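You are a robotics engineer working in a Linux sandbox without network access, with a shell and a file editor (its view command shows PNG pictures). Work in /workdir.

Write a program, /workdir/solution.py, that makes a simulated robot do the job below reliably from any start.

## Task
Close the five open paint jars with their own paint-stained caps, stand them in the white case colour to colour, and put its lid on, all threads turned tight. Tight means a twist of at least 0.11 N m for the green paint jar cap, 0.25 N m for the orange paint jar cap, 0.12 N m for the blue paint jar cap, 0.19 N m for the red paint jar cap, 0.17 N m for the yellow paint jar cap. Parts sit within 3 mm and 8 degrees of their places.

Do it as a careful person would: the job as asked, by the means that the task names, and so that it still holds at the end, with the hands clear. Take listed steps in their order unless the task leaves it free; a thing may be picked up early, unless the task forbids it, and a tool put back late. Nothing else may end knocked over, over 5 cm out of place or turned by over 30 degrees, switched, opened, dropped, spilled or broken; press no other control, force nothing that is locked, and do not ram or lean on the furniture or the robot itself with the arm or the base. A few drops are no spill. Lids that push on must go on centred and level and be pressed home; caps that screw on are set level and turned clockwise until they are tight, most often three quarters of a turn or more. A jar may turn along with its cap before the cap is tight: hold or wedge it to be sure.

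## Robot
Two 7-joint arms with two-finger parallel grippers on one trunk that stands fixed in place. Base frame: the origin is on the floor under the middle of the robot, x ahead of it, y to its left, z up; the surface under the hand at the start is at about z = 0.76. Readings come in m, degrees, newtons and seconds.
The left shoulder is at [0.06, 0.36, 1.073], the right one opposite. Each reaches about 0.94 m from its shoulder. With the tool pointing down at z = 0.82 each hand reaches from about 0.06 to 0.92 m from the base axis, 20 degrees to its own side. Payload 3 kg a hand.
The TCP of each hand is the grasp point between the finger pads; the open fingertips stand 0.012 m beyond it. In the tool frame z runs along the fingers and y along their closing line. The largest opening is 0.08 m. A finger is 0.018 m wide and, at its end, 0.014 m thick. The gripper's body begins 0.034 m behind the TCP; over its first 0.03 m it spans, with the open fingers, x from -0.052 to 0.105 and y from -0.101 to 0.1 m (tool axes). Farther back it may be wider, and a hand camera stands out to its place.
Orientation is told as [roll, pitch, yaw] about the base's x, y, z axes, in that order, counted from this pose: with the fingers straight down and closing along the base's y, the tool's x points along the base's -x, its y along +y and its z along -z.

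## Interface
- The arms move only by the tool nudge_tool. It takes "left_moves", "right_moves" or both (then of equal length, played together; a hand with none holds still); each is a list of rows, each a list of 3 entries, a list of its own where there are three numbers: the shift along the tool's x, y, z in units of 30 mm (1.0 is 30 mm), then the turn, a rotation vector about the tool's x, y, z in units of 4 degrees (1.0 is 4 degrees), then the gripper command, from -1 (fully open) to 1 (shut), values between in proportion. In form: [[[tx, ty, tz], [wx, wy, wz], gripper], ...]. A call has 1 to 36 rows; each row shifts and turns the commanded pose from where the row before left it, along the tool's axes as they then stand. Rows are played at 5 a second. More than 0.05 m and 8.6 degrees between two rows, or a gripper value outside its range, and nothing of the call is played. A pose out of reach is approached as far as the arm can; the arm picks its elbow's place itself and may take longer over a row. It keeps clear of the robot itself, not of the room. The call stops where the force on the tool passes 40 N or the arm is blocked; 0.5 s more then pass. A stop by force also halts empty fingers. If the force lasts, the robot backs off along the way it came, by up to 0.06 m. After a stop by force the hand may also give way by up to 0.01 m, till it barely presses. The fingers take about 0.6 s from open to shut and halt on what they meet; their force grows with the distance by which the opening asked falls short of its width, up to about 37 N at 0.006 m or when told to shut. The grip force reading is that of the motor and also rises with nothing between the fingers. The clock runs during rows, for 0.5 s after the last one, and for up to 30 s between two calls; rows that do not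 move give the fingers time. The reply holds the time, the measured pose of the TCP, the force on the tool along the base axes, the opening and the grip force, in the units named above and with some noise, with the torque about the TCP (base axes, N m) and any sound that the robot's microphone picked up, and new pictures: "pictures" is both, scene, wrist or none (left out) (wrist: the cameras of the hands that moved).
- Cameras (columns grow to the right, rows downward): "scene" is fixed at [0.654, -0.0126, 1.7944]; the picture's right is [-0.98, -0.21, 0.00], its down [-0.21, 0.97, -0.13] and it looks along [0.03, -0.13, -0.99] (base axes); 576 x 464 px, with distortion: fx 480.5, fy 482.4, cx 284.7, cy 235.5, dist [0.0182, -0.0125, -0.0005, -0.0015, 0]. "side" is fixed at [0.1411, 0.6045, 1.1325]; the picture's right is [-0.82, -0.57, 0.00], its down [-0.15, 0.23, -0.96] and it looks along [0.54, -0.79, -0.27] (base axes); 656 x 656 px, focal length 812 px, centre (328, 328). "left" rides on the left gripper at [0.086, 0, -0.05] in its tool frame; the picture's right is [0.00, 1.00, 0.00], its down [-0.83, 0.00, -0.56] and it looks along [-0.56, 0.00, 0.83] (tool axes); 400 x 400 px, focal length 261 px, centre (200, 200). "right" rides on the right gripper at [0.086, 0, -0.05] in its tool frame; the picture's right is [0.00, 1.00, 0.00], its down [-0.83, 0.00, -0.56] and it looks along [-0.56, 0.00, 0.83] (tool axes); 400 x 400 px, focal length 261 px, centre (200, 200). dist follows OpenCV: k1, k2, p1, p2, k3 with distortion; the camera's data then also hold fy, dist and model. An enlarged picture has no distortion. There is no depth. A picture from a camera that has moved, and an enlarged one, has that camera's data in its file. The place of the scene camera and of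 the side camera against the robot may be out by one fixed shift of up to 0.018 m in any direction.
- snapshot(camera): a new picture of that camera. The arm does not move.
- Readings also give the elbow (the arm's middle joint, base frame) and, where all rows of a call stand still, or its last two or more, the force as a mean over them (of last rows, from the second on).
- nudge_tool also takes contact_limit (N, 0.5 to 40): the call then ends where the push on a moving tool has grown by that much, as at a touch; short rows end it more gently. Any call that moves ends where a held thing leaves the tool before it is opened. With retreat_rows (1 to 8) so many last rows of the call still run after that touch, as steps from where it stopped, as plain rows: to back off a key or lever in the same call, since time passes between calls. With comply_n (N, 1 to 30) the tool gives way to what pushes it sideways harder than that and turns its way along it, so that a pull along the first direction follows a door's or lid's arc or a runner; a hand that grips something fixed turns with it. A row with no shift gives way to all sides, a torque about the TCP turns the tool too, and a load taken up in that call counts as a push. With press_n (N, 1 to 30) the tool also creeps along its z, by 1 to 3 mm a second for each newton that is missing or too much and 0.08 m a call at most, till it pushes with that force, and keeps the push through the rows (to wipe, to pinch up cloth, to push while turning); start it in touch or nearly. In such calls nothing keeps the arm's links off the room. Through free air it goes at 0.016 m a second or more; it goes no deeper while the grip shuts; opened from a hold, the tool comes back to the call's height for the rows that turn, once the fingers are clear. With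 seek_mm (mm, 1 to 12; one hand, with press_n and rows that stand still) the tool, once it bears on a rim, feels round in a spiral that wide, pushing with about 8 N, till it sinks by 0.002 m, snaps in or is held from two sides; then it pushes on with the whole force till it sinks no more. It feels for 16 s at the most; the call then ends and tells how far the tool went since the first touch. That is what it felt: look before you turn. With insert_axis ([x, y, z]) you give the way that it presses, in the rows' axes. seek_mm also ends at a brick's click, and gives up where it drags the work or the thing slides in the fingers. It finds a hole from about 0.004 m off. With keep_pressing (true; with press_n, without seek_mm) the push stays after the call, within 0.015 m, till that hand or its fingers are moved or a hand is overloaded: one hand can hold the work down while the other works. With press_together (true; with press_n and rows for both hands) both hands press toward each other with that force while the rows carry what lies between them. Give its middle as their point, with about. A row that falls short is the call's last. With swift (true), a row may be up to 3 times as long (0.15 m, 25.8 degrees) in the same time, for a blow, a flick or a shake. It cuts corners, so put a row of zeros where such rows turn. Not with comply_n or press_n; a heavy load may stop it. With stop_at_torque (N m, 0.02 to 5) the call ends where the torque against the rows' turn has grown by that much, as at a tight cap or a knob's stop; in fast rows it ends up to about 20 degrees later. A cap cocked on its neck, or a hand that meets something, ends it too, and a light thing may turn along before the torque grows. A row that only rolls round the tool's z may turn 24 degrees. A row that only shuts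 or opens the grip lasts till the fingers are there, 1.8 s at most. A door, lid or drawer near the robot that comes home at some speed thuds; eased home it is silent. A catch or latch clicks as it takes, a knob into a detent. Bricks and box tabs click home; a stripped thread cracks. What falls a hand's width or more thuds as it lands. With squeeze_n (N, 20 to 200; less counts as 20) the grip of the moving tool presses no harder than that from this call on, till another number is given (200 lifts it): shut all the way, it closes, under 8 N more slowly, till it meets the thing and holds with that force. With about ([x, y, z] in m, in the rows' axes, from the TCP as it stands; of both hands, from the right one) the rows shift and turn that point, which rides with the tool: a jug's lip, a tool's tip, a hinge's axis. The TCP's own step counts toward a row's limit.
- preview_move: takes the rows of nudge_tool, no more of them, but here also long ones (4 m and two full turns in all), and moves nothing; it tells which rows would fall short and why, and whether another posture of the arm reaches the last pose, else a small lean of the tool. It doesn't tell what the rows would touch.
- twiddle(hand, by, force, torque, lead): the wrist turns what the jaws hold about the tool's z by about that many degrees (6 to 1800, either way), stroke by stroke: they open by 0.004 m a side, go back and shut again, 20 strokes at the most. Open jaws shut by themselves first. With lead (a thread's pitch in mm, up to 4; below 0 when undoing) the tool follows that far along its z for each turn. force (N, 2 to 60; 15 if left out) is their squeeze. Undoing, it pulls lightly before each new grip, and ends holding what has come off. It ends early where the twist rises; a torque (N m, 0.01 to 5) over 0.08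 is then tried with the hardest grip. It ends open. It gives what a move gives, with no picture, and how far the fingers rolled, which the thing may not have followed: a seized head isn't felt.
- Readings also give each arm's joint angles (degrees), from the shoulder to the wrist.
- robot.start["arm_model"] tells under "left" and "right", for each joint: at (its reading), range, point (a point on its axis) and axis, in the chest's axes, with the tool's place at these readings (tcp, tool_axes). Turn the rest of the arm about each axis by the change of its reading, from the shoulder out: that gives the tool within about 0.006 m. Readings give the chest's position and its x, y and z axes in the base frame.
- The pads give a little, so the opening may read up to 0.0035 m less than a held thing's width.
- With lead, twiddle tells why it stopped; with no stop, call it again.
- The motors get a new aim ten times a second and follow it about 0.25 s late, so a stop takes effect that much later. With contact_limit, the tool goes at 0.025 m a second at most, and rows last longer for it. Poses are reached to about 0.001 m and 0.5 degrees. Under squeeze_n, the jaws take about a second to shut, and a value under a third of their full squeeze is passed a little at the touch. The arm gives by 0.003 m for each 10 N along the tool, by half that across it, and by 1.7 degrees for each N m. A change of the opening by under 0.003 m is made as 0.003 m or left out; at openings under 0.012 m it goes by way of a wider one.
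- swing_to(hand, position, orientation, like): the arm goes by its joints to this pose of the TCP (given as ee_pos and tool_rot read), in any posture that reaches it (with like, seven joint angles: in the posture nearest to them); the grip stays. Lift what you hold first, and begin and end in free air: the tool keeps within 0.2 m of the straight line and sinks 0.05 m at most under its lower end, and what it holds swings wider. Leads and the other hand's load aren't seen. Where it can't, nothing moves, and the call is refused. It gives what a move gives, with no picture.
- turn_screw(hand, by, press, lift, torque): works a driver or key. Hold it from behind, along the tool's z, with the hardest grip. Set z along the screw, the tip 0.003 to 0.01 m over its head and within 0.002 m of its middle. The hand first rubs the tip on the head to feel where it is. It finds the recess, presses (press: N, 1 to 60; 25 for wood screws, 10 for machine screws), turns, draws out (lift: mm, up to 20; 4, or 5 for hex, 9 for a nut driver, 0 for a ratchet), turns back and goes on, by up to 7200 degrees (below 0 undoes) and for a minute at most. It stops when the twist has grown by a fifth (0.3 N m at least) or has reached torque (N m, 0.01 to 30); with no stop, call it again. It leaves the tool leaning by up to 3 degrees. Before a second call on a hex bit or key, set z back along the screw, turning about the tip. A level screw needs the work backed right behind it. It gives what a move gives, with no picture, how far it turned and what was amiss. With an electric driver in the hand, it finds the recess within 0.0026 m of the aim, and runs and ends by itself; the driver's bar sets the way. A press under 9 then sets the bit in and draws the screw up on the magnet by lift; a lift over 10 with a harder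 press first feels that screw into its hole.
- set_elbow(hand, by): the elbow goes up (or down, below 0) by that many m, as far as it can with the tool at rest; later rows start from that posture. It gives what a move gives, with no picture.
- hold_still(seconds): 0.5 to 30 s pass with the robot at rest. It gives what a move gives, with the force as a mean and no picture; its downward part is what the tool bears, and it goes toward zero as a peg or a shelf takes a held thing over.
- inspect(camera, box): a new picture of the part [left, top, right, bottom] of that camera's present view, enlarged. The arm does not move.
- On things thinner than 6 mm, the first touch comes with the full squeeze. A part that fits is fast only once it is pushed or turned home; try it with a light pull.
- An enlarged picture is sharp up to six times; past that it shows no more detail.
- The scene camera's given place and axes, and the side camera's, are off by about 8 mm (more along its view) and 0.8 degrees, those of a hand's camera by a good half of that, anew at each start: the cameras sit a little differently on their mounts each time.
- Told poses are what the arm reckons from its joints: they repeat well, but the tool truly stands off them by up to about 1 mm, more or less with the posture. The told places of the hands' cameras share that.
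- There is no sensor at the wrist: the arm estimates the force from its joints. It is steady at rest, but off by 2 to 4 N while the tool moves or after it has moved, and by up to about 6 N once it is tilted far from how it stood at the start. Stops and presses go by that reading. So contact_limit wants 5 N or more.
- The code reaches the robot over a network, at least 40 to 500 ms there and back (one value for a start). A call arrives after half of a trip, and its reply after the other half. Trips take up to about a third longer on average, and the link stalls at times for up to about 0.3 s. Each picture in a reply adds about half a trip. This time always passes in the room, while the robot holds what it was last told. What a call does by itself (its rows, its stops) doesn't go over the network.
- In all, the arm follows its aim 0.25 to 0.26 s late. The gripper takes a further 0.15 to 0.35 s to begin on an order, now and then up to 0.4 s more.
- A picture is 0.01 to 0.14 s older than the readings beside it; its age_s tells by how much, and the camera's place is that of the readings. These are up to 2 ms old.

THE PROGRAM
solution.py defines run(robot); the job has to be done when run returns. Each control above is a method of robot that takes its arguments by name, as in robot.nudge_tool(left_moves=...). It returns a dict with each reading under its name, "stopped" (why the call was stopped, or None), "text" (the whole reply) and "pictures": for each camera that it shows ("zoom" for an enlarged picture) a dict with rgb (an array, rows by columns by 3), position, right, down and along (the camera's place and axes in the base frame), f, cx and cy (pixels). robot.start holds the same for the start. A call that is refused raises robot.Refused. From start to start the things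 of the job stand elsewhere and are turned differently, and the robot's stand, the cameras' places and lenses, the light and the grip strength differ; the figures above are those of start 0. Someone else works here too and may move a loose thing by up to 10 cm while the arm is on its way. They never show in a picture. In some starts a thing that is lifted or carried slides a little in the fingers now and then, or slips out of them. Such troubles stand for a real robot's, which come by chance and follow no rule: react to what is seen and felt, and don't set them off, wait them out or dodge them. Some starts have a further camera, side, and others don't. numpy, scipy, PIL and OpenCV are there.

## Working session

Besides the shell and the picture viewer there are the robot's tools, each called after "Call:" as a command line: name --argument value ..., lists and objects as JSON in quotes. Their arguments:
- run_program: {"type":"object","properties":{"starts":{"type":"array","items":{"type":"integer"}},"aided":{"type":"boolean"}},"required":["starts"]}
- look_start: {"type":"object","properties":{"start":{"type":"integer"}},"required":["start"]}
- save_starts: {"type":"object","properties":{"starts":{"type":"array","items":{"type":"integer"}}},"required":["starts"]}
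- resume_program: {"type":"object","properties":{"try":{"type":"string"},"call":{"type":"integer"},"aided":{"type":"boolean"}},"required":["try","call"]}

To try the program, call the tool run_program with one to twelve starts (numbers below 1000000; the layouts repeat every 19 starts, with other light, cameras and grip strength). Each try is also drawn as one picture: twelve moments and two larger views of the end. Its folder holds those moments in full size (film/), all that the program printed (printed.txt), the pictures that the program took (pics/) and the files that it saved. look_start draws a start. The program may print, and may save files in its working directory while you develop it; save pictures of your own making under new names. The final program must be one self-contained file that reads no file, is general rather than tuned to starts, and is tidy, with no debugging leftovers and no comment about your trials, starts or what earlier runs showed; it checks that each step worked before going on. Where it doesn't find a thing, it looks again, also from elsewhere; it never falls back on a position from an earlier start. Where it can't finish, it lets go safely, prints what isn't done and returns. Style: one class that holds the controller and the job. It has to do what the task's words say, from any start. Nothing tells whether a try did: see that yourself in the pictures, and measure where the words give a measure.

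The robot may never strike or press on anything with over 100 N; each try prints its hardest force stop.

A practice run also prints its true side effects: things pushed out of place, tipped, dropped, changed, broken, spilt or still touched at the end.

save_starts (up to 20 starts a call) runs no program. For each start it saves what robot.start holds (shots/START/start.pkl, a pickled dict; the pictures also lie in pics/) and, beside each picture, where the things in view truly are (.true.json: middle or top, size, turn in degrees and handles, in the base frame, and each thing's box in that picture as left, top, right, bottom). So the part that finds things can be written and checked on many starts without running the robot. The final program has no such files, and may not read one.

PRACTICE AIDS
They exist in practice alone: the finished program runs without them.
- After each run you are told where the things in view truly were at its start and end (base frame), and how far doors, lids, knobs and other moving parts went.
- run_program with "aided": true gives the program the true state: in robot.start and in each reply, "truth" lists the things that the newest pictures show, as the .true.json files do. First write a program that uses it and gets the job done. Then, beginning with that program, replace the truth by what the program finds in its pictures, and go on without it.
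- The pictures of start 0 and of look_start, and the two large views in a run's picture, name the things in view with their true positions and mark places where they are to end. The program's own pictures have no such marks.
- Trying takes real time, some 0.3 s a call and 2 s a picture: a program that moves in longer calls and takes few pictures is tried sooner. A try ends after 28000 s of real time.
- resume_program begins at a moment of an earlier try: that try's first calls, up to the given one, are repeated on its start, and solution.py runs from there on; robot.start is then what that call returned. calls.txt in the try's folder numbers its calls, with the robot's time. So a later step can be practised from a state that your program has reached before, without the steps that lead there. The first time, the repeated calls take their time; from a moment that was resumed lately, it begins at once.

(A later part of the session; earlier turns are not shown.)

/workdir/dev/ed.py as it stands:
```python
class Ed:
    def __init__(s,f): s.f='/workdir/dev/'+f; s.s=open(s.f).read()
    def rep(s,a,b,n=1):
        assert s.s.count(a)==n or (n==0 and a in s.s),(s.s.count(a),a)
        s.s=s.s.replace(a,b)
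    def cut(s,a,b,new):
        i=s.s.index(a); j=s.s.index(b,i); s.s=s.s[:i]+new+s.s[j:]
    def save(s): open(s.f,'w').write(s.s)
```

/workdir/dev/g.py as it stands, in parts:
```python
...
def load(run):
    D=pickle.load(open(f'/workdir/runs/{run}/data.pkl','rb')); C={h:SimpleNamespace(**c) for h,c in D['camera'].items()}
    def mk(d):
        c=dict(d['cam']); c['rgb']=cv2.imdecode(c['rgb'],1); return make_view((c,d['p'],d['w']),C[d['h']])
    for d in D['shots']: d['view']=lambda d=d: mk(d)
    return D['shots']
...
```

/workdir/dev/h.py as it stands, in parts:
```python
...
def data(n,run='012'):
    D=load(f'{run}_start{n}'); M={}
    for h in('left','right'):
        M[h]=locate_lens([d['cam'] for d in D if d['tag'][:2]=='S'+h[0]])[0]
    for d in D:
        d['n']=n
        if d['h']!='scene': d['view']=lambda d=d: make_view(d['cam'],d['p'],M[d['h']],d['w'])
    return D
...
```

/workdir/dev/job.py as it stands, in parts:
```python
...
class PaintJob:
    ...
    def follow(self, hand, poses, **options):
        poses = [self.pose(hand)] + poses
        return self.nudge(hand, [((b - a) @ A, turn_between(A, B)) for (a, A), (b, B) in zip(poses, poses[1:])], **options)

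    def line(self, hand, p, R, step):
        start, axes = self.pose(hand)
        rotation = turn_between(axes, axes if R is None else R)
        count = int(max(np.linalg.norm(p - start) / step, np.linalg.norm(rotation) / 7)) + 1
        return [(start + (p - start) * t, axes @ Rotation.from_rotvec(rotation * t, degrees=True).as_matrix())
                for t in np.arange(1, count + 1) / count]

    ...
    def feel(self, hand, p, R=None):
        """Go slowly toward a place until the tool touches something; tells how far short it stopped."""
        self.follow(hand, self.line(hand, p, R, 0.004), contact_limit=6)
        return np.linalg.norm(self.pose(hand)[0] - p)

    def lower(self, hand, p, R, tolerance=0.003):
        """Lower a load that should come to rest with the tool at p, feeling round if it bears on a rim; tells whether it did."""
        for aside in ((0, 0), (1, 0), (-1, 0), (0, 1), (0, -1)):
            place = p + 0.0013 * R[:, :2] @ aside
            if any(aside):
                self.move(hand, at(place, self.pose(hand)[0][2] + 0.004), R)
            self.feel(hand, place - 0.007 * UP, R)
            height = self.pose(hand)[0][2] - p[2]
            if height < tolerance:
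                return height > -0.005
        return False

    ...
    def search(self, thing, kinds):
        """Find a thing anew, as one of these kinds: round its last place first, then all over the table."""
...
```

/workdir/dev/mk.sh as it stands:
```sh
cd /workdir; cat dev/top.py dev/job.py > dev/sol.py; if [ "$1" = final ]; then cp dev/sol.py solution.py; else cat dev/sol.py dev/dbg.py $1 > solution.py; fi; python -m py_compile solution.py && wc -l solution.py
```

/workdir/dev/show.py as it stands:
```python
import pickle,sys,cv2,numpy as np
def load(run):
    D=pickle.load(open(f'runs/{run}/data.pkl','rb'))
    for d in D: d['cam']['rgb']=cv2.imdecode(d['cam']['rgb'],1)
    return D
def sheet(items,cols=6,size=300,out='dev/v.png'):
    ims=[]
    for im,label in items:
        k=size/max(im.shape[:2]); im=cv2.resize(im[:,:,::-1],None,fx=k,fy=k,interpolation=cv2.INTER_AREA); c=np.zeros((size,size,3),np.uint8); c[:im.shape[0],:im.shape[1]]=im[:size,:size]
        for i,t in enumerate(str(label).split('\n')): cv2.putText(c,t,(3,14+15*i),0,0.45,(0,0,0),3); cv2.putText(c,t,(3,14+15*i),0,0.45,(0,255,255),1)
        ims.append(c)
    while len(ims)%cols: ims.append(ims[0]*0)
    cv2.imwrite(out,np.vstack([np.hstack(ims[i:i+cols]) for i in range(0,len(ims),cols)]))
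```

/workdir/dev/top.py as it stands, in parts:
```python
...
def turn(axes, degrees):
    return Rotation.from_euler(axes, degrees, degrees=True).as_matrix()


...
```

```bash
cd /workdir/dev && cat g.py && cat > u13.py <<'E'
import sys,re,glob,pickle,numpy as np
np.set_printoptions(precision=4,suppress=True,linewidth=200)
for d in sorted(glob.glob('../runs/02[01]_start*')):
    try: D=pickle.load(open(d+'/data.pkl','rb'))
    except Exception as e: print(d,e); continue
    lines=open(d+'/log.txt').read().split('\n')
    for i,l in enumerate(lines):
        if 'feel lower<screw_on' in l and 'feel lower' not in lines[i-1]:
            t=float(l.split()[0])
            s=[s for s in D['shots'] if s['t']<t and 'check_load' in s['tag']][-1]
            col=[x for x in lines[:i] if 'SCREW_ON' in x][-1].split()[4]
            cl=[x for x in lines[:i] if 'clasp' in x][-1].split()[-2:]
            cap=np.array(s['T'][col+' paint jar cap']['middle']); jar=np.array(s['T'][col+' paint jar']['middle'])
            out=[]
            j=i
            while 'feel lower' in lines[j]:
                q=np.array(re.search(r'\[(.*)\]',lines[j]).group(1).split(),float)
                off=(q+cap-s['p']-jar)
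                out.append('(%.1f %.1f z%.1f)'%(off[0]*1000,off[1]*1000,off[2]*1000)); j+=1
            print(d[-11:],col[:3],cl,' '.join(out))
E
python u13.py
```

```text
import sys,pickle,time,warnings; sys.path.insert(0,'/workdir/dev'); warnings.filterwarnings('ignore')
from sol import *
from show import sheet
np.set_printoptions(precision=2,suppress=True,linewidth=170)
def load(run):
    D=pickle.load(open(f'/workdir/runs/{run}/data.pkl','rb')); C={h:SimpleNamespace(**c) for h,c in D['camera'].items()}
    def mk(d):
        c=dict(d['cam']); c['rgb']=cv2.imdecode(c['rgb'],1); return make_view((c,d['p'],d['w']),C[d['h']])
    for d in D['shots']: d['view']=lambda d=d: mk(d)
    return D['shots']
def draw(view,thing,col=(0,255,0),im=None):
    im=view.rgb.copy() if im is None else im
    sh=model(thing).outline((view.origin-thing.p)@thing.R); uv=project(view,thing.p+sh[:,:3]@thing.R.T)
    for u in uv: cv2.circle(im,(int(u[0]*8),int(u[1]*8)),5,col,-1,cv2.LINE_AA,3)
    return im
def old(n):
    D=pickle.load(open(f'/workdir/runs/012_start{n}/data.pkl','rb'))
    for d in D: d['cam']['rgb']=cv2.imdecode(d['cam']['rgb'],1)
    C={h:calibrate([d['cam'] for d in D if d['tag'][:2]=='S'+h[0]]) for h in SIDE}
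    D=[d for d in D if d['h']!='scene']
    for d in D: d['view']=lambda d=d: make_view((d['cam'],d['p'],d['w']),C[d['h']])
    return DTraceback (most recent call last):
  File "/workdir/dev/u13.py", line 13, in <module>
    cap=np.array(s['T'][col+' paint jar cap']['middle']); jar=np.array(s['T'][col+' paint jar']['middle'])
                 ~~~~~~~~~~~~~~~~~~~~~~~~~~~~^^^^^^^^^^
KeyError: 'middle'
```

```bash
cd /workdir/dev && python - <<'E'
import pickle
D=pickle.load(open('../runs/021_start60/data.pkl','rb'))
print(D['shots'][-1]['T']['red paint jar'])
E
cat u12.py | head -30
```

```text
{'name': 'red paint jar', 'centre': [0.462, 0.041, 0.783], 'size': [0.03, 0.03, 0.038], 'yaw': 59.0, 'tilt': 0, 'foot_top_z': [0.764, 0.802]}
from g import *
import re
rows=[]
for run in sys.argv[1:]:
    D=load(run); log=open(f'/workdir/runs/{run}/log.txt').read().split('\n'); r=[]
    for i,d in enumerate(D):
        if d['tag'].startswith('measure_aloft<check_load<screw'):
            k=max(j for j,l in enumerate(log) if 'SCREW_ON' in l and float(l.split()[0])<d['t']); c=log[k].split()[4]
            zt=[float(re.findall(r'[-\d.]+',l.split('[')[1])[2]) for l in log[k:k+8] if 'feel take' in l][0]
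            v=d['view'](); p=d['p']; cap=np.array(d['T'][c+' paint jar cap']['centre']); jar=np.array(d['T'][c+' paint jar']['centre'])
            Rt=Rotation.from_matrix(np.c_[d['cam']['right'],d['cam']['down'],d['cam']['along']]).as_matrix()@LENS_AXES.T
            jm=match(D[i-1]['view'](),[make_thing('open jar',c,at(jar,TABLE))],0.3)[0].p
            j=PaintJob.__new__(PaintJob); j.look=lambda *a:v
            try: top,_=j.measure_aloft('right',make_thing('cap',c),p-0.001*UP,np.eye(3),[0.003,0.001,0.003,1.5,7,0],Rt)
            except RuntimeError: continue
            z=p[2]-(zt-TABLE)+0.012; b=in_line(v.origin,top,z-TABLE)
            f=lambda off:(((jm-off)+(cap-p)-jar)@Rt)[:2]*1000
            r.append([*f(top-p),*f(b-p),*f(0*p),(top[2]-z)*1000,((jm-jar)@Rt)[0]*1000,((cap-p)@Rt)[0]*1000])
    r=np.array(r); rows.append(r); print(run,len(r),'mean',r.mean(0),'sd',r.std(0))
r=np.vstack(rows); print('free xy | ray xy | none xy | dz, jar err, true offset\nrms',np.sqrt((r**2).mean(0)),'max',np.abs(r).max(0))
```

```bash
cd /workdir/dev && sed -i "s/\['middle'\]/['centre']/g" u13.py && python u13.py
```

```text
020_start39 yel ['0.0287', '37.1'] (-0.3 -0.6 z24.8) (-0.3 -0.5 z19.4)
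020_start39 red ['0.0284', '37.3'] (-1.0 -0.4 z19.8)
020_start39 gre ['0.0291', '36.8'] (1.0 0.1 z19.1)
020_start39 blu ['0.0316', '36.9'] (0.2 1.4 z19.3)
020_start39 ora ['0.0291', '37.1'] (-0.3 -0.7 z24.8) (-0.1 0.5 z19.4)
020_start41 yel ['0.0293', '23.8'] (-1.1 -1.9 z24.0) (-0.6 -1.9 z23.6)
020_start41 yel ['0.0293', '22.9'] (-0.1 -1.9 z25.4) (-1.4 -1.7 z25.5)
020_start41 yel ['0.0293', '23.2'] (-0.4 -1.2 z24.7) (-1.5 -1.3 z24.7)
020_start41 yel ['0.0293', '22.4'] (-0.9 -0.7 z24.9) (-1.9 -0.6 z24.8)
020_start41 red ['0.0288', '23.1'] (-1.9 -1.9 z25.6) (-2.8 -1.1 z25.4)
020_start41 red ['0.0287', '23.5'] (-1.8 -1.5 z25.3) (-0.7 -1.2 z25.4)
020_start41 red ['0.0287', '22.8'] (-1.6 -0.9 z24.1) (-1.4 -1.6 z24.2)
020_start41 red ['0.0286', '23.1'] (-0.9 -0.9 z25.8) (-1.4 -1.0 z24.5)
020_start41 ora ['0.0288', '22.9'] (-2.2 -1.1 z25.3) (-1.7 -0.7 z25.1)
020_start41 ora ['0.0287', '22.9'] (-0.7 -1.7 z24.8) (-1.3 -0.9 z24.7)
020_start41 ora ['0.0286', '23.3'] (-0.1 -2.1 z25.5) (-0.8 -0.9 z25.3)
020_start41 gre ['0.0288', '22.9'] (0.0 -0.1 z19.6)
020_start41 blu ['0.0316', '22.9'] (0.6 0.8 z19.3)
020_start42 yel ['0.0283', '43.9'] (-0.7 0.3 z19.2)
020_start42 ora ['0.0283', '43.8'] (-0.5 -0.7 z19.3)
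020_start42 blu ['0.0309', '44.4'] (-266.2 123.9 z-53.2)
020_start42 gre ['0.0283', '44.2'] (1.3 -0.2 z19.1)
020_start47 yel ['0.0286', '33.5'] (193.2 -266.9 z-51.0)
020_start47 blu ['0.031', '34.2'] (259.1 -145.1 z-52.9)
020_start50 red ['0.0283', '30.6'] (-1.4 -0.3 z24.9) (-0.8 -1.1 z24.9)
020_start50 yel ['0.029', '31.7'] (-0.4 -1.2 z18.6)
020_start50 red ['0.0283', '31.2'] (-0.9 -0.9 z25.1) (-0.6 -1.2 z19.4)
020_start50 gre ['0.0283', '31.5'] (-0.2 1.0 z24.6) (-0.5 0.0 z18.8)
020_start50 blu ['0.0318', '30.3'] (1.0 0.1 z19.0)
020_start50 ora ['0.029', '31.5'] (-0.2 -0.5 z19.3)
021_start57 red ['0.0292', '24.4'] (0.6 -0.0 z19.3)
021_start57 ora ['0.0287', '24.7'] (0.6 0.0 z18.7)
021_start57 yel ['0.0287', '24.6'] (0.4 0.3 z19.5)
021_start57 gre ['0.0292', '25.3'] (0.4 0.4 z19.4)
021_start57 blu ['0.0313', '24.7'] (1.1 0.4 z19.5)
021_start58 yel ['0.0286', '43.5'] (0.4 0.3 z19.6)
021_start58 gre ['0.0286', '43.6'] (0.0 0.1 z24.3) (1.2 0.9 z24.5) (0.1 -0.2 z24.5) (0.4 -1.5 z24.5) (-1.0 1.1 z18.6)
021_start58 red ['0.0286', '45.1'] (-0.2 0.5 z19.1)
021_start58 ora ['0.0284', '43.3'] (0.2 0.4 z19.4)
021_start58 blu ['0.0311', '44.4'] (-0.5 0.4 z19.7)
021_start59 yel ['0.0283', '34.6'] (0.9 0.2 z19.5)
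021_start59 red ['0.029', '34.9'] (0.7 1.2 z24.8) (1.0 1.9 z24.7) (-0.2 -0.4 z25.3) (0.8 -0.1 z19.3)
021_start59 gre ['0.0283', '34.9'] (0.3 0.2 z18.9)
021_start59 ora ['0.0286', '35.4'] (1.3 -1.0 z25.0) (2.7 1.1 z25.6) (-0.5 -0.4 z25.8) (1.3 -1.0 z25.2) (0.8 1.0 z25.7)
021_start59 ora ['0.0286', '35.4'] (0.5 -0.6 z19.3)
021_start59 blu ['0.0312', '34.8'] (0.8 0.1 z18.5)
021_start60 yel ['0.0286', '35.2'] (-0.3 -1.8 z24.7) (1.0 -1.2 z18.6)
021_start60 red ['0.029', '35.3'] (0.7 0.8 z19.4)
021_start60 gre ['0.029', '35.7'] (1.3 1.0 z24.9) (2.4 1.4 z25.0) (0.6 0.3 z25.0) (3.1 -0.4 z25.0) (1.2 2.2 z25.2)
021_start60 blu ['0.0316', '34.7'] (2.6 1.2 z19.6)
021_start60 ora ['0.0286', '35.2'] (-0.6 -0.7 z25.2) (1.4 -1.0 z19.3)
021_start60 gre ['0.029', '34.9'] (0.6 0.9 z24.7) (1.6 2.1 z25.0) (-0.7 -0.9 z25.1) (0.9 -0.2 z18.9)
021_start61 red ['0.0284', '41.2'] (0.5 -0.4 z18.9)
021_start61 yel ['0.0286', '41.0'] (-0.0 0.5 z19.3)
021_start61 ora ['0.0284', '41.0'] (0.8 0.1 z19.4)
021_start61 gre ['0.029', '41.0'] (0.8 1.0 z25.5) (1.3 1.4 z25.4) (-0.3 -0.2 z19.9)
021_start61 blu ['0.031', '41.1'] (1.1 0.0 z19.7)
021_start66 red ['0.0283', '37.9'] (-0.5 0.1 z19.3)
021_start66 blu ['0.0315', '38.6'] (0.5 1.6 z19.1)
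021_start66 ora ['0.029', '38.2'] (1.1 0.6 z25.5) (3.3 -0.0 z25.4) (-0.3 0.4 z19.5)
021_start66 yel ['0.0283', '37.9'] (0.2 -0.1 z19.0)
021_start66 gre ['0.0285', '38.0'] (1.1 1.0 z25.0) (2.8 0.8 z25.0) (-1.1 -0.4 z25.1) (1.1 -1.0 z25.0) (0.7 1.6 z18.9)
```

```bash
cd /workdir/dev && python - <<'E'
from ed import Ed
e=Ed('job.py')
e.rep("self.follow(hand, self.line(hand, p, R, 0.004), contact_limit=6)","self.follow(hand, self.line(hand, p, R, 0.0028), contact_limit=6)")
e.rep("""        for aside in ((0, 0), (1, 0), (-1, 0), (0, 1), (0, -1)):
            place = p + 0.0013 * R[:, :2] @ aside
            if any(aside):
""","""        rings = [(0.0011, angle) for angle in (0, 180, 120, 300, 60, 240)] + [(0.002, angle) for angle in range(30, 360, 60)]
        for aside, angle in [(0, 0)] + rings:
            place = p + aside * R @ turn("z", angle)[:, 0]
            if aside:
""")
e.save()
E
sh mk.sh
```

```text
1338 solution.py
```

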